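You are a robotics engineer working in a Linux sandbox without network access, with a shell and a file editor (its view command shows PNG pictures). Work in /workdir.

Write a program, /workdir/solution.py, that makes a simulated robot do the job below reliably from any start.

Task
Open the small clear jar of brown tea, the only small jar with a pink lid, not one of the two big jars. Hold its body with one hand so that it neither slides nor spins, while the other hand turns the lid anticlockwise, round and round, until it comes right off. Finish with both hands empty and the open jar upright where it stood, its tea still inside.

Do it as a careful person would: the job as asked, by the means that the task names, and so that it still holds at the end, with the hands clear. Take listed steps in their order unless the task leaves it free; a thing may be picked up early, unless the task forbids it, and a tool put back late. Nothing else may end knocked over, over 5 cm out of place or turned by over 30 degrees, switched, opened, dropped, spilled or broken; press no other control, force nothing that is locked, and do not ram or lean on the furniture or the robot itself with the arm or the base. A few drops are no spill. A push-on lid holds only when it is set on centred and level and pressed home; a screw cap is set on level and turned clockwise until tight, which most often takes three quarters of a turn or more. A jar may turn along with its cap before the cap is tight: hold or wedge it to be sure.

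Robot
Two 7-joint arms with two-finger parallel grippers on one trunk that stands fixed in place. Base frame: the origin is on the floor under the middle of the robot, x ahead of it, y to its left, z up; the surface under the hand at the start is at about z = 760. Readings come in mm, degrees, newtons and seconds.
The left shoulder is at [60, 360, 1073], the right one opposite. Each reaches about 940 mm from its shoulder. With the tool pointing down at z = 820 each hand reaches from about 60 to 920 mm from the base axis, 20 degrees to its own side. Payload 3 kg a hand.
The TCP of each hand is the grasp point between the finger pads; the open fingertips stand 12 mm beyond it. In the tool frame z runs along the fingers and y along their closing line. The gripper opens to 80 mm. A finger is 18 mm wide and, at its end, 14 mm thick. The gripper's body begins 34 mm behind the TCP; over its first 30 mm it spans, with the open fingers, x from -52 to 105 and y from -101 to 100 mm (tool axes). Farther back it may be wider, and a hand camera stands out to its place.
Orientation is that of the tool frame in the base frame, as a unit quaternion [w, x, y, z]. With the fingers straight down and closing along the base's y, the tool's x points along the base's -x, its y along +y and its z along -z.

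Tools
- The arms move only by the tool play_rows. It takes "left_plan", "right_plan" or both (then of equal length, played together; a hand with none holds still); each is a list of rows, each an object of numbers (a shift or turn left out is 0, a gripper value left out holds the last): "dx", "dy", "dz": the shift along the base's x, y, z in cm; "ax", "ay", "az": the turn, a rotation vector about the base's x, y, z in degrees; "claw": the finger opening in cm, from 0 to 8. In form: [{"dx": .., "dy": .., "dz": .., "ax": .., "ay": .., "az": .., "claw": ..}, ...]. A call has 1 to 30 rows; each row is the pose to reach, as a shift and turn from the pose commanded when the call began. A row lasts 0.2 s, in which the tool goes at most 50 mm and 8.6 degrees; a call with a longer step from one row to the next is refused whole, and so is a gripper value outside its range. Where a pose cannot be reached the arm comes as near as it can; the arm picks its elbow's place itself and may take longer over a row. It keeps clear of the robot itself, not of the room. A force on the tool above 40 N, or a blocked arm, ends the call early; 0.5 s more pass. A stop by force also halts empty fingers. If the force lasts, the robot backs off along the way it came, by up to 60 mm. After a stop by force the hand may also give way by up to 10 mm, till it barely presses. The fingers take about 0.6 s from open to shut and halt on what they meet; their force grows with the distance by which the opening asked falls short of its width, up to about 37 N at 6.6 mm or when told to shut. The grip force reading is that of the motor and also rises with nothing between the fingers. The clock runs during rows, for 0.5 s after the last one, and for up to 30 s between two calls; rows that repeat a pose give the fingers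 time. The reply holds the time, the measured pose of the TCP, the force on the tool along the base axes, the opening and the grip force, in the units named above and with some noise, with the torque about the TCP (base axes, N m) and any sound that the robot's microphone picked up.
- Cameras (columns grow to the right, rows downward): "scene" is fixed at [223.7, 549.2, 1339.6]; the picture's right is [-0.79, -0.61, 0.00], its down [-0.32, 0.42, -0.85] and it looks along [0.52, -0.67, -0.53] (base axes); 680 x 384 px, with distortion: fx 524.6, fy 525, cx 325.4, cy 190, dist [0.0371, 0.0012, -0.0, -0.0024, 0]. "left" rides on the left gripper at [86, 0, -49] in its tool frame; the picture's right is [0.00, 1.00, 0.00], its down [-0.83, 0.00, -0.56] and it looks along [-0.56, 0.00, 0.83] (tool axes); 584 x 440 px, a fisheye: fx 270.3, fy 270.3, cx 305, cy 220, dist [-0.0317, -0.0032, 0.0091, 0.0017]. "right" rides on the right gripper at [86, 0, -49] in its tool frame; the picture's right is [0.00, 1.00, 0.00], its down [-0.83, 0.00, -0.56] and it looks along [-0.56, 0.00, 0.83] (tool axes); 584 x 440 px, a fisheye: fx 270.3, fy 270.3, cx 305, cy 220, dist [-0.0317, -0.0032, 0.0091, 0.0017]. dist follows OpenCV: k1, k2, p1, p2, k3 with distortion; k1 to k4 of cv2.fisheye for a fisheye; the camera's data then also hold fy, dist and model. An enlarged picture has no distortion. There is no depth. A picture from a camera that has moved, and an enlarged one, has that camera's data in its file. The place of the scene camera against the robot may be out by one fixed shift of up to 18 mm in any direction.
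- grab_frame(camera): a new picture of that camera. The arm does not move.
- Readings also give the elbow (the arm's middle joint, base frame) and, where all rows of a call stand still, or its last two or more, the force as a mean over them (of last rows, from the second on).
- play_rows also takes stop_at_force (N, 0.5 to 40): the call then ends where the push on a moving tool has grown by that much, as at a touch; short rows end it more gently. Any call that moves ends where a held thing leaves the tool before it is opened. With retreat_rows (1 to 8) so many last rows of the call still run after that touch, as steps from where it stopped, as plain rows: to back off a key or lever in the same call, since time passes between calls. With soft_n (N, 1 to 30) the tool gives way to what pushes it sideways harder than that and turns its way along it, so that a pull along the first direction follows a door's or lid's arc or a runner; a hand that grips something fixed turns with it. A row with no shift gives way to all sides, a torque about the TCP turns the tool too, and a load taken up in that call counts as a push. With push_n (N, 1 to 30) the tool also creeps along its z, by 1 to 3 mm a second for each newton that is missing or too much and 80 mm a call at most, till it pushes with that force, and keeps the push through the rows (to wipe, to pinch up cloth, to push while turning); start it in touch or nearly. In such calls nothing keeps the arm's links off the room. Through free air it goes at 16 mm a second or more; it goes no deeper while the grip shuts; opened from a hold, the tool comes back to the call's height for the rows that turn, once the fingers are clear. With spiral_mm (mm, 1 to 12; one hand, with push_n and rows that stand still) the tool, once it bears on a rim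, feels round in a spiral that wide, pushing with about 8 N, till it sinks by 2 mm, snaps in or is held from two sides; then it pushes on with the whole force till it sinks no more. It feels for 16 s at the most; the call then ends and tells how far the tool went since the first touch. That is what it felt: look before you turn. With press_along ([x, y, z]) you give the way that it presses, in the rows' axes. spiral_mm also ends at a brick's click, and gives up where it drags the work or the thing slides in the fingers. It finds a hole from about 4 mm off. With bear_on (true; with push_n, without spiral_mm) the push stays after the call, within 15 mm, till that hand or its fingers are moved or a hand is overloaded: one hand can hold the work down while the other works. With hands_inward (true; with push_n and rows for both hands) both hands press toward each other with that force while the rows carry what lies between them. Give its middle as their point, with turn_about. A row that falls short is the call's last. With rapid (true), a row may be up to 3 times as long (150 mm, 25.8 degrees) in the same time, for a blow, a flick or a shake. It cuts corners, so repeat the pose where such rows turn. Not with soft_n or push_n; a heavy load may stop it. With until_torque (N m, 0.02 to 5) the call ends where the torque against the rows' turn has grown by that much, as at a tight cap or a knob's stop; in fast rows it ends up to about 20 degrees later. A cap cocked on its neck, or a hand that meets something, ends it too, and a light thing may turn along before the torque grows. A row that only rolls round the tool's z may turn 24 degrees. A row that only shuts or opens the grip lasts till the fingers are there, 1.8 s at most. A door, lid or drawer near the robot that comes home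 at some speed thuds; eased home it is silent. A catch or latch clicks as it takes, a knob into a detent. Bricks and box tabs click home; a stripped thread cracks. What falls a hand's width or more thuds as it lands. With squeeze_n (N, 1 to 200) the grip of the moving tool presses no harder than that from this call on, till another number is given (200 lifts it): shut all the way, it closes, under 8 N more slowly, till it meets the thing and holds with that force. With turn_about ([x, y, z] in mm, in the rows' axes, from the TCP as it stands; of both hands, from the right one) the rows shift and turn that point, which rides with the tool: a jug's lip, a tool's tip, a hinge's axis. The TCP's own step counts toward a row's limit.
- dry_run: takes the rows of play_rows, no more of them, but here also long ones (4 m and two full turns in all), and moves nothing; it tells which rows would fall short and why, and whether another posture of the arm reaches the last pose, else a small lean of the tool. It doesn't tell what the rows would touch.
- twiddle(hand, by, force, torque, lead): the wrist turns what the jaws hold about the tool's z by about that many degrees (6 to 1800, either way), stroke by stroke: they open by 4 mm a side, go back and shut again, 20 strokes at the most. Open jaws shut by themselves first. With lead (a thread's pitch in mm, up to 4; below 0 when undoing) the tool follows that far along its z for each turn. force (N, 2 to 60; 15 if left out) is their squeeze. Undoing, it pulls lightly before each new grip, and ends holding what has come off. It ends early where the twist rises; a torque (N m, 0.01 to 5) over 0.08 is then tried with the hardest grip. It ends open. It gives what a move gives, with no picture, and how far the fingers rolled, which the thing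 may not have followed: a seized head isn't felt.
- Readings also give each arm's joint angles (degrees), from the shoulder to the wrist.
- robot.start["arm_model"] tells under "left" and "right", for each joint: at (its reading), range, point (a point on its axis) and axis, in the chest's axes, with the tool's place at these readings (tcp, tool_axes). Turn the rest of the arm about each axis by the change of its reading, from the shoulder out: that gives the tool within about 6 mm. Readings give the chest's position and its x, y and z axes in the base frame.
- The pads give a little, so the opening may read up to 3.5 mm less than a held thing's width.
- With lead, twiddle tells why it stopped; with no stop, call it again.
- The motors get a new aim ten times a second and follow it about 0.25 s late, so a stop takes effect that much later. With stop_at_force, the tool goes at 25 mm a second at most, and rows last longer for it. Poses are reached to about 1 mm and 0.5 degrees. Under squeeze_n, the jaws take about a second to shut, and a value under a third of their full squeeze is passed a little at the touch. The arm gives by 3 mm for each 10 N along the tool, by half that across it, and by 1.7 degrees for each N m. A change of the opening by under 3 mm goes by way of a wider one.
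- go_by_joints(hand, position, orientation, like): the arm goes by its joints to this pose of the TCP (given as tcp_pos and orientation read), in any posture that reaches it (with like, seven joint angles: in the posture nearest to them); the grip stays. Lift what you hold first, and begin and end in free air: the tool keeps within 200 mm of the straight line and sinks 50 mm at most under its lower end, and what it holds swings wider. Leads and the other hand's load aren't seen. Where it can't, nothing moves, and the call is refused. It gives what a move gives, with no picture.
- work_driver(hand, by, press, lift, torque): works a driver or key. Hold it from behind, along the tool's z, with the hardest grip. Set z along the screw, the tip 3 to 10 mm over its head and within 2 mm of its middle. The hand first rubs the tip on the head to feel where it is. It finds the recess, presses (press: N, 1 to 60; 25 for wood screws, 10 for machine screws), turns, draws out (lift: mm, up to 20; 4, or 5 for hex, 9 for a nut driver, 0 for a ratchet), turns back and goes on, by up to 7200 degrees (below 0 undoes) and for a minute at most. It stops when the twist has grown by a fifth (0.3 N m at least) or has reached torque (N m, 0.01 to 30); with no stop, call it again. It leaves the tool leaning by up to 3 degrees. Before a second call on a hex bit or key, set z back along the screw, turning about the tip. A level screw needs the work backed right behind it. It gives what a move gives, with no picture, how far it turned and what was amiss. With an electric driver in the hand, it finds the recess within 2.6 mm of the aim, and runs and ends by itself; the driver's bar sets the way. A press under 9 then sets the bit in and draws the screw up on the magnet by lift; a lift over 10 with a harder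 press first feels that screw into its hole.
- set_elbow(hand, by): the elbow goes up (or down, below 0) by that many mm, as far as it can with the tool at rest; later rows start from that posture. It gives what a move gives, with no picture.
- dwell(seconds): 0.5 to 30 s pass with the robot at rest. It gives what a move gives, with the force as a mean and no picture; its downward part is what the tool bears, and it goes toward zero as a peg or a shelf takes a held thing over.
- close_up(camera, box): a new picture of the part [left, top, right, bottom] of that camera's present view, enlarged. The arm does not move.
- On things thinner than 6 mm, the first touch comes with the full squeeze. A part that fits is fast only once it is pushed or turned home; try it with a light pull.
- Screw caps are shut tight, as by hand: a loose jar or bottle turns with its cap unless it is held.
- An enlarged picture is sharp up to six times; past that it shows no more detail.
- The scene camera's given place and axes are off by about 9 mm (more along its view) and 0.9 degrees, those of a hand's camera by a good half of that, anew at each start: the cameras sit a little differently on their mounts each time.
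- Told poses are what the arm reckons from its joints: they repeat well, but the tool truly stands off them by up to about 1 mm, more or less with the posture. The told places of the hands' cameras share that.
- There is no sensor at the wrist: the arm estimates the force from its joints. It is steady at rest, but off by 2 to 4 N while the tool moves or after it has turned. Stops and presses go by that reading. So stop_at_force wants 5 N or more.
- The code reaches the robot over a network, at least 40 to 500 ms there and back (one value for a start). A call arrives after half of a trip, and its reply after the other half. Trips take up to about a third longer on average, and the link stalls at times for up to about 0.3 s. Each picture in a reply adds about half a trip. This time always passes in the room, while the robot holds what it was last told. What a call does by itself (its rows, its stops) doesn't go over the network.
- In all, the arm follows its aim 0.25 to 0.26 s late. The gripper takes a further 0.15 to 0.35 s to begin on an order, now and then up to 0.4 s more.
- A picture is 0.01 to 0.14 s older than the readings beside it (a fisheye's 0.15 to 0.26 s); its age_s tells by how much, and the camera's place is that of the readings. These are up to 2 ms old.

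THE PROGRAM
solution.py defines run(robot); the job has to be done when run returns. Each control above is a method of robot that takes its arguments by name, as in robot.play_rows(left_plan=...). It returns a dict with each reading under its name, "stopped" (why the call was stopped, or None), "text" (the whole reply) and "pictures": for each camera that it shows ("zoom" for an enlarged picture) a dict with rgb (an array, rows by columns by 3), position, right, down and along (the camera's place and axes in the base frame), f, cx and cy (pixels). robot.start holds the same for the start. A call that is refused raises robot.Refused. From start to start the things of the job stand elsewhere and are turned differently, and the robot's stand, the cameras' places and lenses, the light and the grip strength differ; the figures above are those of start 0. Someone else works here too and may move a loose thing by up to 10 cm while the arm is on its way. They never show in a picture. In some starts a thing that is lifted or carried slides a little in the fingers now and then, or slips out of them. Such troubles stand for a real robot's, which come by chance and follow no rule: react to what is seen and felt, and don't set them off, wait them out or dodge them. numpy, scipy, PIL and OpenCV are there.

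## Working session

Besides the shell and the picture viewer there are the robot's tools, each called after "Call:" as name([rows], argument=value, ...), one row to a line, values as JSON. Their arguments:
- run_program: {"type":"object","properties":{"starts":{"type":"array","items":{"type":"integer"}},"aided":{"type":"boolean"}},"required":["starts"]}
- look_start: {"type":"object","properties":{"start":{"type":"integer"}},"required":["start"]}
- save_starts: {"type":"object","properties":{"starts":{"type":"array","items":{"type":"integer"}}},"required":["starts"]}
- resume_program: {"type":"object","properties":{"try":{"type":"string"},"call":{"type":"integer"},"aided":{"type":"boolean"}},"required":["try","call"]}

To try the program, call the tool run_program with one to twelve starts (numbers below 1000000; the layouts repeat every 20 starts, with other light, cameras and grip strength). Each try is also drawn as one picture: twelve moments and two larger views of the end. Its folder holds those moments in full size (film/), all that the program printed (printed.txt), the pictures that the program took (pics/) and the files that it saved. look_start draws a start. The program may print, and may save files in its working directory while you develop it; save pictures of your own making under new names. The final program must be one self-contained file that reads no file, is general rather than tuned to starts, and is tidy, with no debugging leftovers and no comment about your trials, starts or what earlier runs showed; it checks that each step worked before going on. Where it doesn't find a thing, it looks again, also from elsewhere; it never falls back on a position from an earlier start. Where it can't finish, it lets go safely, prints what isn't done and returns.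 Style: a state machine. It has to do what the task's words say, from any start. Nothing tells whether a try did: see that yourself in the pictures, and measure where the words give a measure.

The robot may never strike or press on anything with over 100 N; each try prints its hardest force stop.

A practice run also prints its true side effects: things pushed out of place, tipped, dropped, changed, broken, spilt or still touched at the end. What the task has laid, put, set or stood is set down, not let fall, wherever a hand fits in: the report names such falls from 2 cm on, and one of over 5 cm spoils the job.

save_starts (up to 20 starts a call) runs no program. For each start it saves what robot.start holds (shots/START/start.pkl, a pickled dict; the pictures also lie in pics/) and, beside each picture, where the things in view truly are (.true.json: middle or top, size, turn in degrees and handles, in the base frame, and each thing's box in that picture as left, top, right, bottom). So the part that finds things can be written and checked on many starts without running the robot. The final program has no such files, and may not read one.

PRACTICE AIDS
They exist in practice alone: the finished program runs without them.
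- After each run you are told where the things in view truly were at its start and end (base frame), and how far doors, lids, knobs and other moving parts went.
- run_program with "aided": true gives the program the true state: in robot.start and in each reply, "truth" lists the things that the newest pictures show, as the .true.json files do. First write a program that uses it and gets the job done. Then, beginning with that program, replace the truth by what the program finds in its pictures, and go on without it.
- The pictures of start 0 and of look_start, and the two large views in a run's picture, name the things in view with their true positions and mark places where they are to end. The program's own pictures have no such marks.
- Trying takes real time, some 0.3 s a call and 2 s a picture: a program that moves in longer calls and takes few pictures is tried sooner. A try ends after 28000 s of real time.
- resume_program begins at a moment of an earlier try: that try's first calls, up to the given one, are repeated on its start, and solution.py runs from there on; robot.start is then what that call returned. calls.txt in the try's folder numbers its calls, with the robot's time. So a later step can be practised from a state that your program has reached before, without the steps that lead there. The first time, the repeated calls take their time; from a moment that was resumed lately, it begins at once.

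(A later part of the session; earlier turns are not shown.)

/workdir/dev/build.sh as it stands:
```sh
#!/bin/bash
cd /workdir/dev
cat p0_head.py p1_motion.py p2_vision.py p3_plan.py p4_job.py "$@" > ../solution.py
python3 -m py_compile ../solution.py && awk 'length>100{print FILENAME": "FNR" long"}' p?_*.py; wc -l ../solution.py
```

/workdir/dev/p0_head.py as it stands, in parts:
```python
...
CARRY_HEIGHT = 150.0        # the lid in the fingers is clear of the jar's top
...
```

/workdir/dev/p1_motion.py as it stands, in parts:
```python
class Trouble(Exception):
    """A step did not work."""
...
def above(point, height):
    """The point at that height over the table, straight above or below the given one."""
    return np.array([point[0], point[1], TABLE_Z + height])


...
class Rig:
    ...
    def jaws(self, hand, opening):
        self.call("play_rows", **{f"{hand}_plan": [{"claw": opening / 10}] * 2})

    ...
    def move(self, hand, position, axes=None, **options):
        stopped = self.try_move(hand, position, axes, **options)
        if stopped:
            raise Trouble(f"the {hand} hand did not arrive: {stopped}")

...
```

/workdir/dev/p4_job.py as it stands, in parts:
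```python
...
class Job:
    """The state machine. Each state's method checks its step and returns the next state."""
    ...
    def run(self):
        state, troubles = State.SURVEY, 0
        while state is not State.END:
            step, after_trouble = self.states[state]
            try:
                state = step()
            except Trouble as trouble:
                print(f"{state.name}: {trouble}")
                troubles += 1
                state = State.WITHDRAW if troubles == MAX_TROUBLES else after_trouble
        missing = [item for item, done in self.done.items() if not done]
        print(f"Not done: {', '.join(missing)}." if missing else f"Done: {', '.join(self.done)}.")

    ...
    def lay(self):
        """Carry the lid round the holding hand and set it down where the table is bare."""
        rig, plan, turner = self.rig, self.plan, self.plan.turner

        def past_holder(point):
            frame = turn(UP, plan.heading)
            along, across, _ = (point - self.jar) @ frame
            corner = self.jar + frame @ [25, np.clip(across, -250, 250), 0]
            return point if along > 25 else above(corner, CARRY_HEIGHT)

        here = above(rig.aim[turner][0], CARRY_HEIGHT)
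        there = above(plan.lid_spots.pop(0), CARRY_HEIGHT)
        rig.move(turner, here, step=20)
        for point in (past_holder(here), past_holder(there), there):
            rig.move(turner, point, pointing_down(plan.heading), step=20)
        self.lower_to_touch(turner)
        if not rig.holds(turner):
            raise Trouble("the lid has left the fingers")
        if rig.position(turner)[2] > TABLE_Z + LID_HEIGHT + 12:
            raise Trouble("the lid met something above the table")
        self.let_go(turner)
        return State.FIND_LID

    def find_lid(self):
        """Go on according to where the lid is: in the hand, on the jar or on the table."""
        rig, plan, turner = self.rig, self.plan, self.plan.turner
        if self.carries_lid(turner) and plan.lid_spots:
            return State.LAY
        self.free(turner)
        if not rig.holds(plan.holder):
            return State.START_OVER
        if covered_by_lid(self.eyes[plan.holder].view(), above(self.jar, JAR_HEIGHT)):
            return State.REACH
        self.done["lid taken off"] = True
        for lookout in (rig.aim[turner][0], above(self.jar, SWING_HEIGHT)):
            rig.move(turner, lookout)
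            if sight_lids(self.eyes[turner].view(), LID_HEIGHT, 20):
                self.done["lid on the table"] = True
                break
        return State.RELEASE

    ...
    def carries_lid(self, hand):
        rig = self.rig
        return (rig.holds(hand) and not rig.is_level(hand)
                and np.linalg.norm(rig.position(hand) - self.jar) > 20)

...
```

Call:
run_program(starts=[437912,760453,125874,598135,341696,873217,20958,656799,194420,508741,927062,283583], aided=false)

```text
start 437912: the program ran to its end; ended at 214 s after 106 calls; force stops 0; side effects: none; picture: runs/043_start437912/film.png
truly, at the start (base frame, mm): filled brown tea jar middle [624.0, 121.0, 812.0], turned 159.0 degrees; open packing jar middle [725.0, -165.0, 812.0], turned -75.0 degrees; small screw lid middle [660.0, -90.0, 767.0], turned -90.0 degrees; syrup pump middle [903.0, -80.0, 924.0], slid to -0.0 (shut 0.0, open 13.0); dial middle [500.0, -250.0, 808.0], turned to 0.0 degrees (shut 0.0, open 355.0); small screw lid middle [624.0, 121.0, 860.0], turned 159.0 degrees; kitchen timer middle [500.0, -250.0, 777.0], turned -90.0 degrees; wide funnel middle [840.0, -235.0, 798.0], turned -90.0 degrees; tongs middle [511.0, 305.0, 775.0], turned -90.0 degrees; stalk end middle [652.0, 348.0, 761.0], turned 60.0 degrees; syrup bottle middle [920.0, -80.0, 826.0], turned -90.0 degrees; tea scoop middle [745.0, -350.0, 777.0], turned -8.0 degrees; scale tare button middle [821.0, 86.0, 777.0], slid to -0.0 (shut 0.0, open 2.0); small screw lid middle [965.0, -200.0, 860.0], turned -75.0 degrees; scale power button middle [843.0, 86.0, 777.0], slid to -0.0 (shut 0.0, open 2.0); empty capped jar middle [965.0, -200.0, 812.0], turned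 -75.0 degrees
truly, at the end (base frame, mm): filled brown tea jar middle [624.0, 122.0, 812.0], turned 159.0 degrees; small screw lid middle [423.0, 543.0, 767.0], turned 67.0 degrees; small screw lid middle [660.0, -90.0, 767.0], turned -90.0 degrees; tongs middle [511.0, 305.0, 775.0], turned -90.0 degrees; stalk end middle [639.0, 542.0, 761.0], turned -55.0 degrees; leaf crumb middle [652.0, 490.0, 761.0], turned 70.0 degrees; scale tare button middle [821.0, 86.0, 777.0], slid to -0.0 (shut 0.0, open 2.0); leaf crumb middle [658.0, 620.0, 761.0], turned 10.0 degrees; stalk end middle [652.0, 348.0, 761.0], turned 60.0 degrees; open packing jar middle [725.0, -165.0, 812.0], turned -75.0 degrees; stalk end middle [640.0, 714.0, 761.0], turned 10.0 degrees; leaf crumb middle [672.0, 410.0, 761.0], turned -40.0 degrees; syrup pump middle [903.0, -80.0, 924.0], slid to -0.0 (shut 0.0, open 13.0); dial middle [500.0, -250.0, 808.0], turned to 0.0 degrees (shut 0.0, open 355.0); filter bag pack middle [931.0, 112.0, 797.0]; kitchen timer middle [500.0, -250.0, 777.0], turned -90.0 degrees
truly, parts that move: syrup pump slides from 0 (shut) to 13 (open) mm: -0 at the start, -0 to -0 on the way, -0 at the end; dial turns from 0 (shut) to 355 (open) degrees: 0 at the start, 0 to 0 on the way, 0 at the end; scale tare button slides from 0 (shut) to 2 (open) mm: -0 at the start, -0 to -0 on the way, -0 at the end; scale power button slides from 0 (shut) to 2 (open) mm: -0 at the start, -0 to -0 on the way, -0 at the end
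Done: lid taken off, lid on the table, open jar standing.

start 760453: the program ran to its end; ended at 222 s after 105 calls; force stops 0; side effects: none; picture: runs/043_start760453/film.png
truly, at the start (base frame, mm): filled brown tea jar middle [431.0, 94.0, 812.0], turned -130.0 degrees; small screw lid middle [431.0, 94.0, 860.0], turned -130.0 degrees; tongs middle [561.0, 255.0, 775.0], turned -90.0 degrees; stalk end middle [702.0, 298.0, 761.0], turned 60.0 degrees; dial middle [550.0, -300.0, 808.0], turned to 0.0 degrees (shut 0.0, open 355.0); kitchen timer middle [550.0, -300.0, 777.0], turned -90.0 degrees; small screw lid middle [710.0, -140.0, 767.0], turned -90.0 degrees
truly, at the end (base frame, mm): filled brown tea jar middle [431.0, 94.0, 812.0], turned -130.0 degrees; small screw lid middle [581.0, 20.0, 767.0], turned 139.0 degrees; small screw lid middle [710.0, -140.0, 767.0], turned -90.0 degrees; leaf crumb middle [750.0, 120.0, 761.0], turned -80.0 degrees; tongs middle [561.0, 255.0, 775.0], turned -90.0 degrees; open packing jar middle [775.0, -215.0, 812.0], turned -75.0 degrees; scale tare button middle [871.0, 36.0, 777.0], slid to -0.0 (shut 0.0, open 2.0); dial middle [550.0, -300.0, 808.0], turned to 0.0 degrees (shut 0.0, open 355.0); scale power button middle [893.0, 36.0, 777.0], slid to -0.0 (shut 0.0, open 2.0); syrup pump middle [953.0, -130.0, 924.0], slid to -0.0 (shut 0.0, open 13.0); stalk end middle [702.0, 298.0, 761.0], turned 60.0 degrees; kitchen timer middle [550.0, -300.0, 777.0], turned -90.0 degrees
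truly, parts that move: dial turns from 0 (shut) to 355 (open) degrees: 0 at the start, 0 to 0 on the way, 0 at the end; scale tare button slides from 0 (shut) to 2 (open) mm: -0 at the start, -0 to -0 on the way, -0 at the end; scale power button slides from 0 (shut) to 2 (open) mm: -0 at the start, -0 to -0 on the way, -0 at the end; syrup pump slides from 0 (shut) to 13 (open) mm: -0 at the start, -0 to -0 on the way, -0 at the end
Done: lid taken off, lid on the table, open jar standing.

start 125874: the program ran to its end; ended at 212 s after 106 calls; force stops 0; side effects: none; picture: runs/043_start125874/film.png
truly, at the start (base frame, mm): filled brown tea jar middle [570.0, 23.0, 812.0], turned 30.0 degrees; dial middle [550.0, -200.0, 808.0], turned to 0.0 degrees (shut 0.0, open 355.0); kitchen timer middle [550.0, -200.0, 777.0], turned -90.0 degrees; small screw lid middle [570.0, 23.0, 860.0], turned 30.0 degrees; open packing jar middle [775.0, -115.0, 812.0], turned -75.0 degrees; tea scoop middle [795.0, -300.0, 777.0], turned -8.0 degrees; tongs middle [561.0, 355.0, 775.0], turned -90.0 degrees; small screw lid middle [710.0, -40.0, 767.0], turned -90.0 degrees; wide funnel middle [890.0, -185.0, 798.0], turned -90.0 degrees; syrup pump middle [953.0, -30.0, 924.0], slid to -0.0 (shut 0.0, open 13.0); batch card middle [735.0, -550.0, 761.0], turned -87.0 degrees
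truly, at the end (base frame, mm): filled brown tea jar middle [570.0, 23.0, 812.0], turned 30.0 degrees; small screw lid middle [480.0, -413.0, 767.0], turned -60.0 degrees; dial middle [550.0, -200.0, 808.0], turned to 0.0 degrees (shut 0.0, open 355.0); kitchen timer middle [550.0, -200.0, 777.0], turned -90.0 degrees; small screw lid middle [710.0, -40.0, 767.0], turned -90.0 degrees; open packing jar middle [775.0, -115.0, 812.0], turned -75.0 degrees; batch card middle [735.0, -550.0, 761.0], turned -87.0 degrees; tea scoop middle [795.0, -300.0, 777.0], turned -8.0 degrees; tongs middle [561.0, 355.0, 775.0], turned -90.0 degrees
truly, parts that move: dial turns from 0 (shut) to 355 (open) degrees: 0 at the start, 0 to 0 on the way, 0 at the end; syrup pump slides from 0 (shut) to 13 (open) mm: -0 at the start, -0 to -0 on the way, -0 at the end; scale tare button slides from 0 (shut) to 2 (open) mm: -0 at the start, -0 to -0 on the way, -0 at the end; scale power button slides from 0 (shut) to 2 (open) mm: -0 at the start, -0 to -0 on the way, -0 at the end
Done: lid taken off, lid on the table, open jar standing.

start 598135: the program ran to its end; ended at 203 s after 99 calls; force stops 0; side effects: none; picture: runs/043_start598135/film.png
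truly, at the start (base frame, mm): filled brown tea jar middle [676.0, 43.0, 812.0], turned 136.0 degrees; tongs middle [561.0, 305.0, 775.0], turned -90.0 degrees; dial middle [550.0, -250.0, 808.0], turned to 0.0 degrees (shut 0.0, open 355.0); kitchen timer middle [550.0, -250.0, 777.0], turned -90.0 degrees; small screw lid middle [676.0, 43.0, 860.0], turned 136.0 degrees; small screw lid middle [710.0, -90.0, 767.0], turned -90.0 degrees; open packing jar middle [775.0, -165.0, 812.0], turned -75.0 degrees; tea scoop middle [795.0, -350.0, 777.0], turned -8.0 degrees; syrup pump middle [953.0, -80.0, 924.0], slid to -0.0 (shut 0.0, open 13.0); wide funnel middle [890.0, -235.0, 798.0], turned -90.0 degrees; stalk tray middle [916.0, 314.0, 782.0], turned -90.0 degrees; herb tray middle [891.0, 544.0, 782.0], turned -90.0 degrees
truly, at the end (base frame, mm): filled brown tea jar middle [676.0, 43.0, 812.0], turned 136.0 degrees; small screw lid middle [523.0, 544.0, 767.0], turned 28.0 degrees; small screw lid middle [710.0, -90.0, 767.0], turned -90.0 degrees; stalk end middle [689.0, 541.0, 761.0], turned -55.0 degrees; leaf crumb middle [702.0, 490.0, 761.0], turned 70.0 degrees; leaf crumb middle [708.0, 620.0, 761.0], turned 10.0 degrees; open packing jar middle [775.0, -165.0, 812.0], turned -75.0 degrees; tongs middle [561.0, 305.0, 775.0], turned -90.0 degrees; stalk end middle [690.0, 714.0, 761.0], turned 10.0 degrees; leaf crumb middle [715.0, 270.0, 761.0], turned 30.0 degrees; syrup pump middle [953.0, -80.0, 924.0], slid to -0.0 (shut 0.0, open 13.0); leaf crumb middle [722.0, 410.0, 761.0], turned -40.0 degrees; leaf crumb middle [745.0, 675.0, 761.0], turned -70.0 degrees; dial middle [550.0, -250.0, 808.0], turned to 0.0 degrees (shut 0.0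, open 355.0); stalk end middle [702.0, 348.0, 761.0], turned 60.0 degrees; kitchen timer middle [550.0, -250.0, 777.0], turned -90.0 degrees
truly, parts that move: dial turns from 0 (shut) to 355 (open) degrees: 0 at the start, 0 to 0 on the way, 0 at the end; syrup pump slides from 0 (shut) to 13 (open) mm: -0 at the start, -0 to -0 on the way, -0 at the end; scale tare button slides from 0 (shut) to 2 (open) mm: -0 at the start, -0 to -0 on the way, -0 at the end; scale power button slides from 0 (shut) to 2 (open) mm: -0 at the start, -0 to -0 on the way, -0 at the end
LAY: the left hand did not arrive: stopped in row 20 (left hand): the held thing left the tool; the commanded pose is now the measured one
Done: lid taken off, lid on the table, open jar standing.

start 341696: the program ran to its end; ended at 210 s after 105 calls; force stops 0; side effects: none; picture: runs/043_start341696/film.png
truly, at the start (base frame, mm): filled brown tea jar middle [453.0, 0.0, 812.0], turned 51.0 degrees; tongs middle [511.0, 355.0, 775.0], turned -90.0 degrees; dial middle [500.0, -200.0, 808.0], turned to 0.0 degrees (shut 0.0, open 355.0); small screw lid middle [453.0, 0.0, 860.0], turned 51.0 degrees; tea scoop middle [745.0, -300.0, 777.0], turned -8.0 degrees; kitchen timer middle [500.0, -200.0, 777.0], turned -90.0 degrees; open packing jar middle [725.0, -115.0, 812.0], turned -75.0 degrees; wide funnel middle [840.0, -185.0, 798.0], turned -90.0 degrees; small screw lid middle [660.0, -40.0, 767.0], turned -90.0 degrees; syrup pump middle [903.0, -30.0, 924.0], slid to -0.0 (shut 0.0, open 13.0); small screw lid middle [965.0, -340.0, 860.0], turned -101.0 degrees; scale tare button middle [821.0, 135.0, 777.0], slid to -0.0 (shut 0.0, open 2.0);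 batch card middle [685.0, -550.0, 761.0], turned -87.0 degrees; rubber stamp middle [850.0, -480.0, 799.0], turned -85.0 degrees; small screw lid middle [965.0, -150.0, 860.0], turned -75.0 degrees; scale power button middle [843.0, 135.0, 777.0], slid to -0.0 (shut 0.0, open 2.0)
truly, at the end (base frame, mm): filled brown tea jar middle [453.0, 0.0, 812.0], turned 51.0 degrees; small screw lid middle [616.0, 120.0, 767.0], turned -36.0 degrees; small screw lid middle [660.0, -40.0, 767.0], turned -90.0 degrees; dial middle [500.0, -200.0, 808.0], turned to 0.0 degrees (shut 0.0, open 355.0); scale tare button middle [821.0, 135.0, 777.0], slid to -0.0 (shut 0.0, open 2.0); syrup pump middle [903.0, -30.0, 924.0], slid to -0.0 (shut 0.0, open 13.0); kitchen timer middle [500.0, -200.0, 777.0], turned -90.0 degrees; scale power button middle [843.0, 135.0, 777.0], slid to -0.0 (shut 0.0, open 2.0); open packing jar middle [725.0, -115.0, 812.0], turned -75.0 degrees; tongs middle [511.0, 355.0, 775.0], turned -90.0 degrees; stalk end middle [652.0, 398.0, 761.0], turned 60.0 degrees; filter bag pack middle [931.0, 162.0, 797.0]; weighing tub middle [933.0, 162.0, 803.0], turned -92.0 degrees; kitchen scale middle [909.0, 150.0, 770.0], turned -90.0 degrees; syrup bottle middle [920.0, -30.0, 826.0], turned -90.0 degrees; stalk tray middle [866.0, 364.0, 782.0], turned -90.0 degrees
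truly, parts that move: dial turns from 0 (shut) to 355 (open) degrees: 0 at the start, 0 to 0 on the way, 0 at the end; syrup pump slides from 0 (shut) to 13 (open) mm: -0 at the start, -0 to -0 on the way, -0 at the end; scale tare button slides from 0 (shut) to 2 (open) mm: -0 at the start, -0 to -0 on the way, -0 at the end; scale power button slides from 0 (shut) to 2 (open) mm: -0 at the start, -0 to -0 on the way, -0 at the end
Done: lid taken off, lid on the table, open jar standing.

start 873217: the program ran to its end; ended at 241 s after 105 calls; force stops 0; side effects: none; picture: runs/043_start873217/film.png
truly, at the start (base frame, mm): filled brown tea jar middle [579.0, 1.0, 812.0], turned 178.0 degrees; tongs middle [611.0, 255.0, 775.0], turned -90.0 degrees; dial middle [600.0, -300.0, 808.0], turned to 0.0 degrees (shut 0.0, open 355.0); small screw lid middle [579.0, 1.0, 860.0], turned 178.0 degrees; kitchen timer middle [600.0, -300.0, 777.0], turned -90.0 degrees; small screw lid middle [760.0, -140.0, 767.0], turned -90.0 degrees; open packing jar middle [825.0, -215.0, 812.0], turned -75.0 degrees; tea scoop middle [845.0, -400.0, 777.0], turned -8.0 degrees
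truly, at the end (base frame, mm): filled brown tea jar middle [579.0, 1.0, 812.0], turned 178.0 degrees; small screw lid middle [715.0, 16.0, 767.0], turned 88.0 degrees; small screw lid middle [760.0, -140.0, 767.0], turned -90.0 degrees; scale tare button middle [921.0, 35.0, 777.0], slid to -0.0 (shut 0.0, open 2.0); syrup pump middle [1003.0, -130.0, 924.0], slid to -0.0 (shut 0.0, open 13.0); open packing jar middle [825.0, -215.0, 812.0], turned -75.0 degrees; scale power button middle [943.0, 35.0, 777.0], slid to -0.0 (shut 0.0, open 2.0); tongs middle [611.0, 255.0, 775.0], turned -90.0 degrees; dial middle [600.0, -300.0, 808.0], turned to 0.0 degrees (shut 0.0, open 355.0); stalk end middle [752.0, 298.0, 761.0], turned 60.0 degrees; filter bag pack middle [1031.0, 62.0, 797.0]; weighing tub middle [1033.0, 62.0, 803.0], turned -92.0 degrees; kitchen scale middle [1009.0, 50.0, 770.0], turned -90.0 degrees; syrup bottle middle [1020.0, -130.0, 826.0], turned -90.0 degrees; kitchen timer middle [600.0, -300.0, 777.0], turned -90.0 degrees; stalk tray middle [966.0, 264.0, 782.0], turned -90.0 degrees
truly, parts that move: dial turns from 0 (shut) to 355 (open) degrees: 0 at the start, 0 to 0 on the way, 0 at the end; syrup pump slides from 0 (shut) to 13 (open) mm: -0 at the start, -0 to -0 on the way, -0 at the end; scale tare button slides from 0 (shut) to 2 (open) mm: -0 at the start, -0 to -0 on the way, -0 at the end; scale power button slides from 0 (shut) to 2 (open) mm: -0 at the start, -0 to -0 on the way, -0 at the end
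Done: lid taken off, lid on the table, open jar standing.

start 20958: the program ran to its end; ended at 219 s after 105 calls; force stops 0; side effects: none; picture: runs/043_start20958/film.png
truly, at the start (base frame, mm): filled brown tea jar middle [453.0, -158.0, 812.0], turned 18.0 degrees; small screw lid middle [453.0, -158.0, 860.0], turned 18.0 degrees; small screw lid middle [660.0, -90.0, 767.0], turned -90.0 degrees; dial middle [500.0, -250.0, 808.0], turned to 0.0 degrees (shut 0.0, open 355.0); open packing jar middle [725.0, -165.0, 812.0], turned -75.0 degrees; kitchen timer middle [500.0, -250.0, 777.0], turned -90.0 degrees; batch card middle [685.0, -600.0, 761.0], turned -87.0 degrees; tongs middle [511.0, 305.0, 775.0], turned -90.0 degrees; scale tare button middle [821.0, 86.0, 777.0], slid to -0.0 (shut 0.0, open 2.0); syrup pump middle [903.0, -80.0, 924.0], slid to -0.0 (shut 0.0, open 13.0); tea scoop middle [745.0, -350.0, 777.0], turned -8.0 degrees; scale power button middle [843.0, 86.0, 777.0], slid to -0.0 (shut 0.0, open 2.0)
truly, at the end (base frame, mm): filled brown tea jar middle [454.0, -159.0, 812.0], turned 19.0 degrees; small screw lid middle [618.0, 70.0, 767.0], turned -73.0 degrees; dial middle [500.0, -250.0, 808.0], turned to 0.0 degrees (shut 0.0, open 355.0); kitchen timer middle [500.0, -250.0, 777.0], turned -90.0 degrees; small screw lid middle [660.0, -90.0, 767.0], turned -90.0 degrees; scale tare button middle [821.0, 86.0, 777.0], slid to -0.0 (shut 0.0, open 2.0); syrup pump middle [903.0, -80.0, 924.0], slid to -0.0 (shut 0.0, open 13.0); scale power button middle [843.0, 86.0, 777.0], slid to -0.0 (shut 0.0, open 2.0); open packing jar middle [725.0, -165.0, 812.0], turned -75.0 degrees;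 tongs middle [511.0, 305.0, 775.0], turned -90.0 degrees; filter bag pack middle [931.0, 112.0, 797.0]; weighing tub middle [933.0, 112.0, 803.0], turned -92.0 degrees; kitchen scale middle [909.0, 100.0, 770.0], turned -90.0 degrees; syrup bottle middle [920.0, -80.0, 826.0], turned -90.0 degrees; stalk tray middle [866.0, 315.0, 782.0], turned -90.0 degrees
truly, parts that move: dial turns from 0 (shut) to 355 (open) degrees: 0 at the start, 0 to 0 on the way, 0 at the end; scale tare button slides from 0 (shut) to 2 (open) mm: -0 at the start, -0 to -0 on the way, -0 at the end; syrup pump slides from 0 (shut) to 13 (open) mm: -0 at the start, -0 to -0 on the way, -0 at the end; scale power button slides from 0 (shut) to 2 (open) mm: -0 at the start, -0 to -0 on the way, -0 at the end
Done: lid taken off, lid on the table, open jar standing.

start 656799: the program ran to its end; ended at 202 s after 105 calls; force stops 0; side effects: none; picture: runs/043_start656799/film.png
truly, at the start (base frame, mm): filled brown tea jar middle [531.0, 7.0, 812.0], turned -175.0 degrees; dial middle [550.0, -250.0, 808.0], turned to 0.0 degrees (shut 0.0, open 355.0); tongs middle [561.0, 305.0, 775.0], turned -90.0 degrees; kitchen timer middle [550.0, -250.0, 777.0], turned -90.0 degrees; open packing jar middle [775.0, -165.0, 812.0], turned -75.0 degrees; small screw lid middle [531.0, 7.0, 860.0], turned -175.0 degrees; tea scoop middle [795.0, -350.0, 777.0], turned -8.0 degrees; small screw lid middle [710.0, -90.0, 767.0], turned -90.0 degrees; wide funnel middle [890.0, -235.0, 798.0], turned -90.0 degrees; syrup pump middle [953.0, -80.0, 924.0], slid to -0.0 (shut 0.0, open 13.0); small screw lid middle [1015.0, -200.0, 860.0], turned -75.0 degrees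; batch card middle [735.0, -600.0, 761.0], turned -87.0 degrees; small screw lid middle [1015.0, -390.0, 860.0], turned -101.0 degrees; rubber stamp middle [900.0, -530.0, 799.0], turned -85.0 degrees
truly, at the end (base frame, mm): filled brown tea jar middle [531.0, 7.0, 812.0], turned -175.0 degrees; small screw lid middle [673.0, 62.0, 767.0], turned 95.0 degrees; small screw lid middle [710.0, -90.0, 767.0], turned -90.0 degrees; scale tare button middle [871.0, 86.0, 777.0], slid to -0.0 (shut 0.0, open 2.0); syrup pump middle [953.0, -80.0, 924.0], slid to -0.0 (shut 0.0, open 13.0); scale power button middle [893.0, 86.0, 777.0], slid to -0.0 (shut 0.0, open 2.0); open packing jar middle [775.0, -165.0, 812.0], turned -75.0 degrees; dial middle [550.0, -250.0, 808.0], turned to 0.0 degrees (shut 0.0, open 355.0); kitchen timer middle [550.0, -250.0, 777.0], turned -90.0 degrees; tongs middle [561.0, 305.0, 775.0], turned -90.0 degrees; filter bag pack middle [981.0, 112.0, 797.0]; weighing tub middle [983.0, 112.0, 803.0], turned -92.0 degrees; syrup bottle middle [970.0, -80.0, 826.0], turned -90.0 degrees; kitchen scale middle [959.0, 100.0, 770.0], turned -90.0 degrees; stalk end middle [702.0, 348.0, 761.0], turned 60.0 degrees; stalk tray middle [916.0, 315.0, 782.0], turned -90.0 degrees
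truly, parts that move: dial turns from 0 (shut) to 355 (open) degrees: 0 at the start, 0 to 0 on the way, 0 at the end; syrup pump slides from 0 (shut) to 13 (open) mm: -0 at the start, -0 to -0 on the way, -0 at the end; scale tare button slides from 0 (shut) to 2 (open) mm: -0 at the start, -0 to -0 on the way, -0 at the end; scale power button slides from 0 (shut) to 2 (open) mm: -0 at the start, -0 to -0 on the way, -0 at the end
Done: lid taken off, lid on the table, open jar standing.

start 194420: the program ran to its end; ended at 226 s after 106 calls; force stops 0; side effects: none; picture: runs/043_start194420/film.png
truly, at the start (base frame, mm): filled brown tea jar middle [694.0, 131.0, 812.0], turned 84.0 degrees; dial middle [550.0, -250.0, 808.0], turned to 0.0 degrees (shut 0.0, open 355.0); open packing jar middle [775.0, -165.0, 812.0], turned -75.0 degrees; tongs middle [561.0, 305.0, 775.0], turned -90.0 degrees; small screw lid middle [710.0, -90.0, 767.0], turned -90.0 degrees; kitchen timer middle [550.0, -250.0, 777.0], turned -90.0 degrees; small screw lid middle [694.0, 131.0, 860.0], turned 84.0 degrees; syrup pump middle [953.0, -80.0, 924.0], slid to -0.0 (shut 0.0, open 13.0); wide funnel middle [890.0, -235.0, 798.0], turned -90.0 degrees; tea scoop middle [795.0, -350.0, 777.0], turned -8.0 degrees
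truly, at the end (base frame, mm): filled brown tea jar middle [694.0, 132.0, 812.0], turned 85.0 degrees; small screw lid middle [484.0, 553.0, 767.0], turned -3.0 degrees; leaf crumb middle [750.0, 170.0, 761.0], turned -80.0 degrees; leaf crumb middle [715.0, 270.0, 761.0], turned 30.0 degrees; tongs middle [561.0, 305.0, 775.0], turned -90.0 degrees; stalk end middle [689.0, 542.0, 761.0], turned -55.0 degrees; small screw lid middle [710.0, -90.0, 767.0], turned -90.0 degrees; scale tare button middle [871.0, 86.0, 777.0], slid to -0.0 (shut 0.0, open 2.0); leaf crumb middle [702.0, 490.0, 761.0], turned 70.0 degrees; leaf crumb middle [708.0, 620.0, 761.0], turned 10.0 degrees; stalk end middle [702.0, 348.0, 761.0], turned 60.0 degrees; scale power button middle [893.0, 86.0, 777.0], slid to -0.0 (shut 0.0, open 2.0); stalk end middle [690.0, 714.0, 761.0], turned 10.0 degrees; syrup pump middle [953.0, -80.0, 924.0], slid to -0.0 (shut 0.0, open 13.0); leaf crumb middle [722.0, 410.0, 761.0], turned -40.0 degrees; open packing jar middle [775.0, -165.0, 812.0], turned -75.0 degrees
truly, parts that move: dial turns from 0 (shut) to 355 (open) degrees: 0 at the start, 0 to 0 on the way, 0 at the end; syrup pump slides from 0 (shut) to 13 (open) mm: -0 at the start, -0 to -0 on the way, -0 at the end; scale tare button slides from 0 (shut) to 2 (open) mm: -0 at the start, -0 to -0 on the way, -0 at the end; scale power button slides from 0 (shut) to 2 (open) mm: -0 at the start, -0 to -0 on the way, -0 at the end
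Done: lid taken off, lid on the table, open jar standing.

start 508741: the program ran to its end; ended at 239 s after 105 calls; force stops 0; side effects: none; picture: runs/043_start508741/film.png
truly, at the start (base frame, mm): filled brown tea jar middle [425.0, -150.0, 812.0], turned 19.0 degrees; dial middle [500.0, -300.0, 808.0], turned to 0.0 degrees (shut 0.0, open 355.0); kitchen timer middle [500.0, -300.0, 777.0], turned -90.0 degrees; small screw lid middle [425.0, -150.0, 860.0], turned 19.0 degrees; open packing jar middle [725.0, -215.0, 812.0], turned -75.0 degrees; tea scoop middle [745.0, -400.0, 777.0], turned -8.0 degrees; small screw lid middle [660.0, -140.0, 767.0], turned -90.0 degrees; tongs middle [511.0, 255.0, 775.0], turned -90.0 degrees; batch card middle [685.0, -650.0, 761.0], turned -87.0 degrees; wide funnel middle [840.0, -285.0, 798.0], turned -90.0 degrees
truly, at the end (base frame, mm): filled brown tea jar middle [425.0, -150.0, 812.0], turned 18.0 degrees; small screw lid middle [576.0, 15.0, 767.0], turned -74.0 degrees; dial middle [500.0, -300.0, 808.0], turned to 0.0 degrees (shut 0.0, open 355.0); small screw lid middle [660.0, -140.0, 767.0], turned -90.0 degrees; kitchen timer middle [500.0, -300.0, 777.0], turned -90.0 degrees; scale tare button middle [821.0, 36.0, 777.0], slid to -0.0 (shut 0.0, open 2.0); open packing jar middle [725.0, -215.0, 812.0], turned -75.0 degrees; tongs middle [511.0, 255.0, 775.0], turned -90.0 degrees; syrup pump middle [903.0, -130.0, 924.0], slid to -0.0 (shut 0.0, open 13.0); scale power button middle [843.0, 36.0, 777.0], slid to -0.0 (shut 0.0, open 2.0); stalk end middle [652.0, 298.0, 761.0], turned 60.0 degrees; filter bag pack middle [931.0, 62.0, 797.0]; weighing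 tub middle [933.0, 62.0, 803.0], turned -92.0 degrees; kitchen scale middle [909.0, 50.0, 770.0], turned -90.0 degrees; syrup bottle middle [920.0, -130.0, 826.0], turned -90.0 degrees
truly, parts that move: dial turns from 0 (shut) to 355 (open) degrees: 0 at the start, 0 to 0 on the way, 0 at the end; syrup pump slides from 0 (shut) to 13 (open) mm: -0 at the start, -0 to -0 on the way, -0 at the end; scale tare button slides from 0 (shut) to 2 (open) mm: -0 at the start, -0 to -0 on the way, -0 at the end; scale power button slides from 0 (shut) to 2 (open) mm: -0 at the start, -0 to -0 on the way, -0 at the end
Done: lid taken off, lid on the table, open jar standing.

start 927062: the program ran to its end; ended at 204 s after 106 calls; force stops 0; side effects: none; picture: runs/043_start927062/film.png
truly, at the start (base frame, mm): filled brown tea jar middle [738.0, 42.0, 812.0], turned 121.0 degrees; dial middle [600.0, -250.0, 808.0], turned to 0.0 degrees (shut 0.0, open 355.0); kitchen timer middle [600.0, -250.0, 777.0], turned -90.0 degrees; tongs middle [611.0, 305.0, 775.0], turned -90.0 degrees; small screw lid middle [738.0, 42.0, 860.0], turned 121.0 degrees; small screw lid middle [760.0, -90.0, 767.0], turned -90.0 degrees; open packing jar middle [825.0, -165.0, 812.0], turned -75.0 degrees; tea scoop middle [845.0, -350.0, 777.0], turned -8.0 degrees; stalk tray middle [966.0, 314.0, 782.0], turned -90.0 degrees; wide funnel middle [940.0, -235.0, 798.0], turned -90.0 degrees
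truly, at the end (base frame, mm): filled brown tea jar middle [739.0, 43.0, 812.0], turned 122.0 degrees; small screw lid middle [515.0, 522.0, 767.0], turned 49.0 degrees; small screw lid middle [760.0, -90.0, 767.0], turned -90.0 degrees; leaf crumb middle [800.0, 170.0, 761.0], turned -80.0 degrees; open packing jar middle [825.0, -165.0, 812.0], turned -75.0 degrees; tongs middle [611.0, 305.0, 775.0], turned -90.0 degrees; stalk end middle [739.0, 541.0, 761.0], turned -55.0 degrees; syrup pump middle [1003.0, -80.0, 924.0], slid to -0.0 (shut 0.0, open 13.0); leaf crumb middle [752.0, 490.0, 761.0], turned 70.0 degrees; leaf crumb middle [765.0, 270.0, 761.0], turned 30.0 degrees; dial middle [600.0, -250.0, 808.0], turned to 0.0 degrees (shut 0.0, open 355.0); leaf crumb middle [758.0, 620.0, 761.0], turned 10.0 degrees; leaf crumb middle [772.0, 410.0, 761.0], turned -40.0 degrees; kitchen timer middle [600.0, -250.0, 777.0], turned -90.0 degrees; stalk end middle [740.0, 714.0, 761.0], turned 10.0 degrees; stalk end middle [752.0, 348.0, 761.0], turned 60.0 degrees
truly, parts that move: dial turns from 0 (shut) to 355 (open) degrees: 0 at the start, 0 to 0 on the way, 0 at the end; syrup pump slides from 0 (shut) to 13 (open) mm: -0 at the start, -0 to -0 on the way, -0 at the end; scale tare button slides from 0 (shut) to 2 (open) mm: -0 at the start, -0 to -0 on the way, -0 at the end; scale power button slides from 0 (shut) to 2 (open) mm: -0 at the start, -0 to -0 on the way, -0 at the end
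Done: lid taken off, lid on the table, open jar standing.

start 283583: the program ran to its end; ended at 247 s after 106 calls; force stops 0; side effects: none; picture: runs/043_start283583/film.png
truly, at the start (base frame, mm): filled brown tea jar middle [552.0, -40.0, 812.0], turned 16.0 degrees; dial middle [550.0, -200.0, 808.0], turned to 0.0 degrees (shut 0.0, open 355.0); kitchen timer middle [550.0, -200.0, 777.0], turned -90.0 degrees; small screw lid middle [552.0, -40.0, 860.0], turned 16.0 degrees; tongs middle [561.0, 355.0, 775.0], turned -90.0 degrees; tea scoop middle [795.0, -300.0, 777.0], turned -8.0 degrees; open packing jar middle [775.0, -115.0, 812.0], turned -75.0 degrees; small screw lid middle [710.0, -40.0, 767.0], turned -90.0 degrees; batch card middle [735.0, -550.0, 761.0], turned -87.0 degrees; scale tare button middle [871.0, 135.0, 777.0], slid to -0.0 (shut 0.0, open 2.0)
truly, at the end (base frame, mm): filled brown tea jar middle [552.0, -40.0, 812.0], turned 15.0 degrees; small screw lid middle [489.0, -395.0, 767.0], turned -75.0 degrees; dial middle [550.0, -200.0, 808.0], turned to 0.0 degrees (shut 0.0, open 355.0); kitchen timer middle [550.0, -200.0, 777.0], turned -90.0 degrees; small screw lid middle [710.0, -40.0, 767.0], turned -90.0 degrees; open packing jar middle [775.0, -115.0, 812.0], turned -75.0 degrees; batch card middle [735.0, -550.0, 761.0], turned -87.0 degrees; tea scoop middle [795.0, -300.0, 777.0], turned -8.0 degrees
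truly, parts that move: dial turns from 0 (shut) to 355 (open) degrees: 0 at the start, 0 to 0 on the way, 0 at the end; scale tare button slides from 0 (shut) to 2 (open) mm: -0 at the start, -0 to -0 on the way, -0 at the end; syrup pump slides from 0 (shut) to 13 (open) mm: -0 at the start, -0 to -0 on the way, -0 at the end; scale power button slides from 0 (shut) to 2 (open) mm: -0 at the start, -0 to -0 on the way, -0 at the end
Done: lid taken off, lid on the table, open jar standing.
```

```bash
cd /workdir/dev && cp ../solution.py final_043.py && sed -n 68,80p ../runs/043_start598135/calls.txt && cat > e18.py <<'E'

def run(robot):
    r = robot.start
    print(r['left_tcp_pos'], r['left_orientation'], r['left_ft_force'], r['left_gripper_width'], r['left_finger_force'])
    r = robot.grab_frame(camera="left")
    print([(t['centre'], t['yaw'], t['tilt']) for t in r['truth'] if 'filled brown' in t['name'] or 'lid' in t['name']])
    robot.grab_frame(camera="right")
E
./build.sh e18.py
```

```text
68 147.0 s play_rows
69 150.5 s play_rows
70 152.2 s play_rows
71 156.1 s play_rows
72 157.9 s play_rows
73 161.4 s play_rows
74 166.7 s play_rows
75 168.6 s play_rows
76 171.1 s play_rows
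77 171.2 s grab_frame
78 171.6 s grab_frame
79 173.0 s play_rows
80 174.5 s play_rows
1050 ../solution.py
```

View /workdir/runs/043_start598135/film.png

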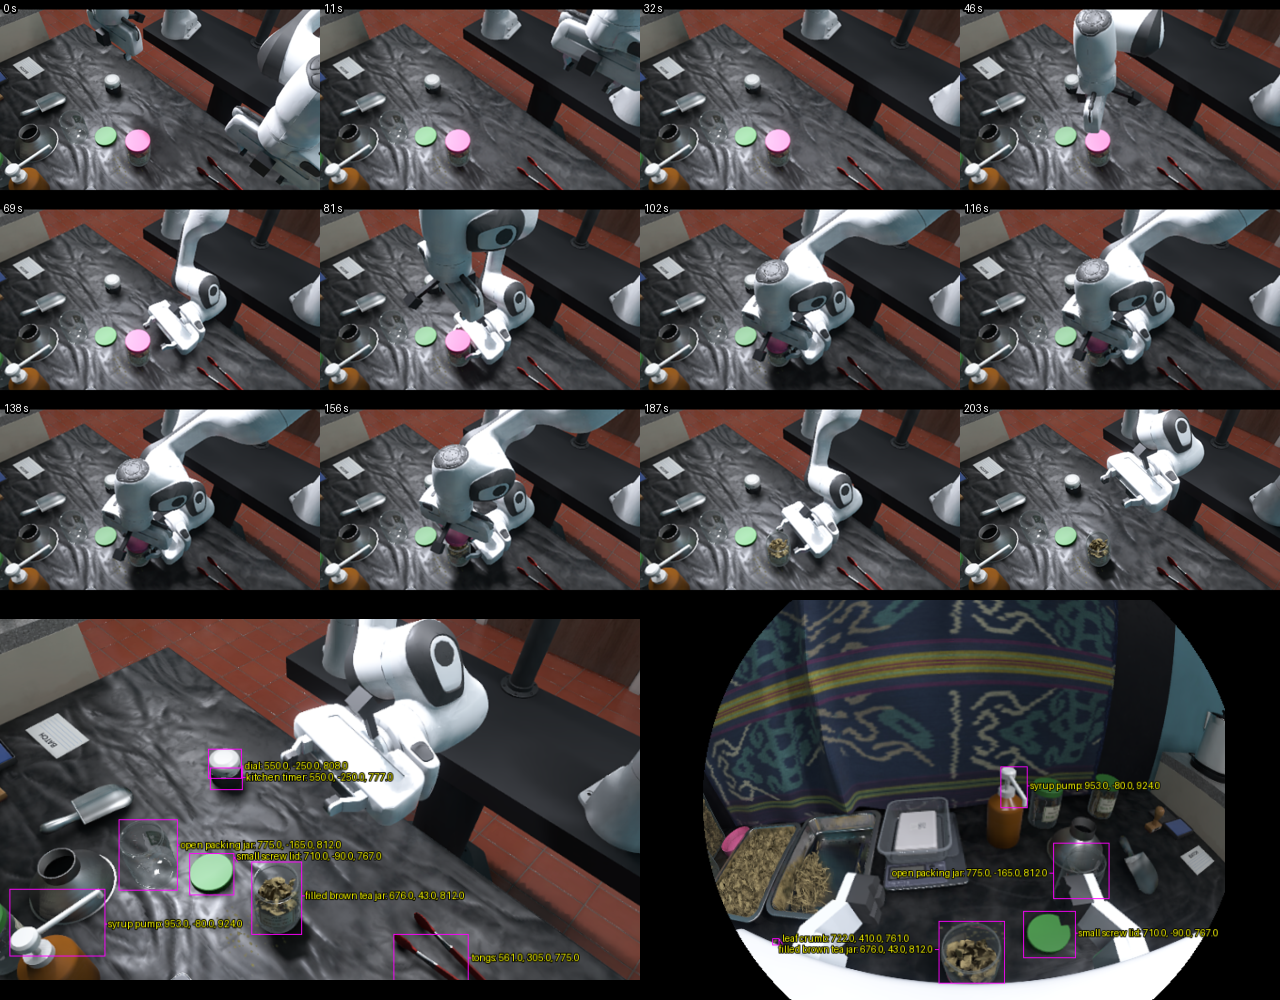

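Call:
resume_program(try="043_start598135", call=73, aided=true)

```text
start 598135: the program ran to its end; ended at 162 s after 2 calls; force stops 0; side effects: pack is still touched; pack/cap is still touched; picture: runs/044_start598135/film.png
truly, at the start (base frame, mm): filled brown tea jar middle [676.0, 43.0, 812.0], turned 136.0 degrees; tongs middle [561.0, 305.0, 775.0], turned -90.0 degrees; dial middle [550.0, -250.0, 808.0], turned to 0.0 degrees (shut 0.0, open 355.0); kitchen timer middle [550.0, -250.0, 777.0], turned -90.0 degrees; small screw lid middle [676.0, 43.0, 860.0], turned 136.0 degrees; small screw lid middle [710.0, -90.0, 767.0], turned -90.0 degrees; open packing jar middle [775.0, -165.0, 812.0], turned -75.0 degrees; tea scoop middle [795.0, -350.0, 777.0], turned -8.0 degrees; syrup pump middle [953.0, -80.0, 924.0], slid to -0.0 (shut 0.0, open 13.0); wide funnel middle [890.0, -235.0, 798.0], turned -90.0 degrees; stalk tray middle [916.0, 314.0, 782.0], turned -90.0 degrees; herb tray middle [891.0, 544.0, 782.0], turned -90.0 degrees
truly, at the end (base frame, mm): filled brown tea jar middle [676.0, 44.0, 813.0], turned 136.0 degrees; small screw lid middle [746.0, 283.0, 902.0], turned 46.0 degrees; leaf crumb middle [715.0, 270.0, 761.0], turned 30.0 degrees; small screw lid middle [710.0, -90.0, 767.0], turned -90.0 degrees; leaf crumb middle [750.0, 170.0, 761.0], turned -80.0 degrees; stalk end middle [702.0, 348.0, 761.0], turned 60.0 degrees; leaf crumb middle [722.0, 410.0, 761.0], turned -40.0 degrees; scale tare button middle [871.0, 85.0, 777.0], slid to -0.0 (shut 0.0, open 2.0); stalk tray middle [916.0, 314.0, 782.0], turned -90.0 degrees; scale power button middle [893.0, 85.0, 777.0], slid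 to -0.0 (shut 0.0, open 2.0); open packing jar middle [775.0, -165.0, 812.0], turned -75.0 degrees; stalk end middle [689.0, 541.0, 761.0], turned -55.0 degrees; kitchen scale middle [959.0, 100.0, 770.0], turned -90.0 degrees; filter bag pack middle [981.0, 112.0, 797.0]; weighing tub middle [983.0, 112.0, 803.0], turned -92.0 degrees; dial middle [550.0, -250.0, 808.0], turned to 0.0 degrees (shut 0.0, open 355.0)
truly, parts that move: dial turns from 0 (shut) to 355 (open) degrees: 0 at the start, 0 to 0 on the way, 0 at the end; syrup pump slides from 0 (shut) to 13 (open) mm: -0 at the start, -0 to -0 on the way, -0 at the end; scale tare button slides from 0 (shut) to 2 (open) mm: -0 at the start, -0 to -0 on the way, -0 at the end; scale power button slides from 0 (shut) to 2 (open) mm: -0 at the start, -0 to -0 on the way, -0 at the end
[745.2, 284.5, 909.8] [0.0, 0.996, -0.088, -0.002] [0.6, 0.1, 0.4] 74.4 41.1
[([676.0, 44.0, 813.0], 136.0, 0), ([746.0, 283.0, 902.0], 46.0, 0), ([710.0, -90.0, 767.0], -90.0, 0)]
```

```bash
cd /workdir/dev && python3 - <<'E'
s=open('p4_job.py').read()
for old,new in [
 ("above(plan.lid_spots.pop(0), CARRY_HEIGHT)","above(plan.lid_spots[0], CARRY_HEIGHT)"),
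 ("""        if self.carries_lid(turner) and plan.lid_spots:
""","""        if self.carries_lid(turner) and len(plan.lid_spots) > 1:
            del plan.lid_spots[0]
"""),
 ("except Trouble as trouble:","except (Trouble, ValueError, cv2.error) as trouble:")]:
    assert s.count(old)==1, old
    s=s.replace(old,new)
open('p4_job.py','w').write(s)
E
cat > f4.py <<'E'

# ---- fault injection
_seen = []
def _times(tag, n):
    _seen.append(tag)
    return _seen.count(tag) <= n
_lay, _lower, _plan = Job.lay, Job.lower_to_touch, Job.make_plan
def f_plan(self):
    if abs(self.jar[0] - 498) < 4 and _times('num', 1):
        raise ValueError('injected numerical error')
    s = _plan(self)
    if abs(self.jar[0] - 579) < 4:
        del self.plan.lid_spots[1:]
    print([p[:2].round() for p in self.plan.lid_spots])
    return s
def f_lay(self):
    if abs(self.jar[0] - 579) < 4 and _times('drop', 2):
        rig, plan, h = self.rig, self.plan, self.plan.turner
        rig.jaws(h, 80); rig.jaws(h, 0)
        raise Trouble('injected drop')
    return _lay(self)
def f_lower(self, hand):
    if abs(self.jar[0] - 498) < 4 and _times('spot', 1):
        self.rig.move(hand, above(self.rig.aim[hand][0], 50))
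        return
    _lower(self, hand)
Job.lay, Job.lower_to_touch, Job.make_plan = f_lay, f_lower, f_plan
E
./build.sh f4.py
```

```text
1071 ../solution.py
```

Call:
run_program(starts=[17,7], aided=true)

```text
start 17: the program ran to its end; ended at 256 s after 133 calls; force stops 0; side effects: none; picture: runs/045_start17/film.png
truly, at the start (base frame, mm): filled brown tea jar middle [579.0, 1.0, 812.0], turned 178.0 degrees; tongs middle [611.0, 255.0, 775.0], turned -90.0 degrees; dial middle [600.0, -300.0, 808.0], turned to 0.0 degrees (shut 0.0, open 355.0); kitchen timer middle [600.0, -300.0, 777.0], turned -90.0 degrees; small screw lid middle [579.0, 1.0, 860.0], turned 178.0 degrees; stalk end middle [752.0, 298.0, 761.0], turned 60.0 degrees; open packing jar middle [825.0, -215.0, 812.0], turned -75.0 degrees; small screw lid middle [760.0, -140.0, 767.0], turned -90.0 degrees; tea scoop middle [845.0, -400.0, 777.0], turned -8.0 degrees
truly, at the end (base frame, mm): filled brown tea jar middle [579.0, 1.0, 812.0], turned 178.0 degrees; small screw lid middle [714.0, 31.0, 767.0], turned 148.0 degrees; small screw lid middle [760.0, -140.0, 767.0], turned -90.0 degrees; scale tare button middle [921.0, 35.0, 777.0], slid to -0.0 (shut 0.0, open 2.0); syrup pump middle [1003.0, -130.0, 924.0], slid to -0.0 (shut 0.0, open 13.0); scale power button middle [943.0, 35.0, 777.0], slid to -0.0 (shut 0.0, open 2.0); open packing jar middle [825.0, -215.0, 812.0], turned -75.0 degrees; tongs middle [611.0, 255.0, 775.0], turned -90.0 degrees; dial middle [600.0, -300.0, 808.0], turned to 0.0 degrees (shut 0.0, open 355.0); stalk end middle [752.0, 298.0, 761.0], turned 60.0 degrees; filter bag pack middle [1031.0, 62.0, 797.0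]; weighing tub middle [1033.0, 62.0, 803.0], turned -92.0 degrees; kitchen scale middle [1009.0, 50.0, 770.0], turned -90.0 degrees; kitchen timer middle [600.0, -300.0, 777.0], turned -90.0 degrees; syrup bottle middle [1020.0, -130.0, 826.0], turned -90.0 degrees; stalk tray middle [966.0, 264.0, 782.0], turned -90.0 degrees
truly, parts that move: dial turns from 0 (shut) to 355 (open) degrees: 0 at the start, 0 to 0 on the way, 0 at the end; syrup pump slides from 0 (shut) to 13 (open) mm: -0 at the start, -0 to -0 on the way, -0 at the end; scale tare button slides from 0 (shut) to 2 (open) mm: -0 at the start, -0 to -0 on the way, -0 at the end; scale power button slides from 0 (shut) to 2 (open) mm: -0 at the start, -0 to -0 on the way, -0 at the end
[array([714.,  30.])]
LAY: injected drop
LAY: injected drop
Done: lid taken off, lid on the table, open jar standing.

start 7: the program ran to its end; ended at 268 s after 137 calls; force stops 0; side effects: none; picture: runs/045_start7/film.png
truly, at the start (base frame, mm): filled brown tea jar middle [498.0, 176.0, 812.0], turned -80.0 degrees; tongs middle [611.0, 305.0, 775.0], turned -90.0 degrees; small screw lid middle [498.0, 176.0, 860.0], turned -80.0 degrees; small screw lid middle [760.0, -90.0, 767.0], turned -90.0 degrees; dial middle [600.0, -250.0, 808.0], turned to 0.0 degrees (shut 0.0, open 355.0); kitchen timer middle [600.0, -250.0, 777.0], turned -90.0 degrees; open packing jar middle [825.0, -165.0, 812.0], turned -75.0 degrees
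truly, at the end (base frame, mm): filled brown tea jar middle [498.0, 177.0, 812.0], turned -80.0 degrees; small screw lid middle [660.0, 645.0, 767.0], turned -163.0 degrees; stalk end middle [740.0, 714.0, 761.0], turned 10.0 degrees; stalk end middle [739.0, 541.0, 761.0], turned -55.0 degrees; leaf jar middle [888.0, 791.0, 886.0], turned -78.0 degrees; tongs middle [611.0, 305.0, 775.0], turned -90.0 degrees; herb tray middle [941.0, 544.0, 782.0], turned -90.0 degrees; leaf crumb middle [776.0, 921.0, 761.0], turned -30.0 degrees; stalk end middle [752.0, 348.0, 761.0], turned 60.0 degrees
truly, parts that move: dial turns from 0 (shut) to 355 (open) degrees: 0 at the start, 0 to 0 on the way, 0 at the end; scale tare button slides from 0 (shut) to 2 (open) mm: -0 at the start, -0 to -0 on the way, -0 at the end; syrup pump slides from 0 (shut) to 13 (open) mm: -0 at the start, -0 to -0 on the way, -0 at the end
PLAN: injected numerical error
[array([669.,  70.]), array([659., 647.]), array([728.,  80.])]
LAY: the lid met something above the table
Done: lid taken off, lid on the table, open jar standing.
```

```bash
cd /workdir/dev && ./build.sh && cp ../solution.py final_046.py && grep -nE "open\(|truth|inject|pickle|json|imwrite|TODO|start [0-9]" ../solution.py; python3 - <<'E'
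import ast,re
src=open('/workdir/solution.py').read(); t=ast.parse(src)
names=[n.name for n in ast.walk(t) if isinstance(n,(ast.FunctionDef,ast.ClassDef))]+[x.id for n in t.body if isinstance(n,ast.Assign) for x in n.targets]
print('unused:',[n for n in names if len(re.findall(r'\b'+n+r'\b',src))<2])
E
```

```text
1044 ../solution.py
unused: []
```

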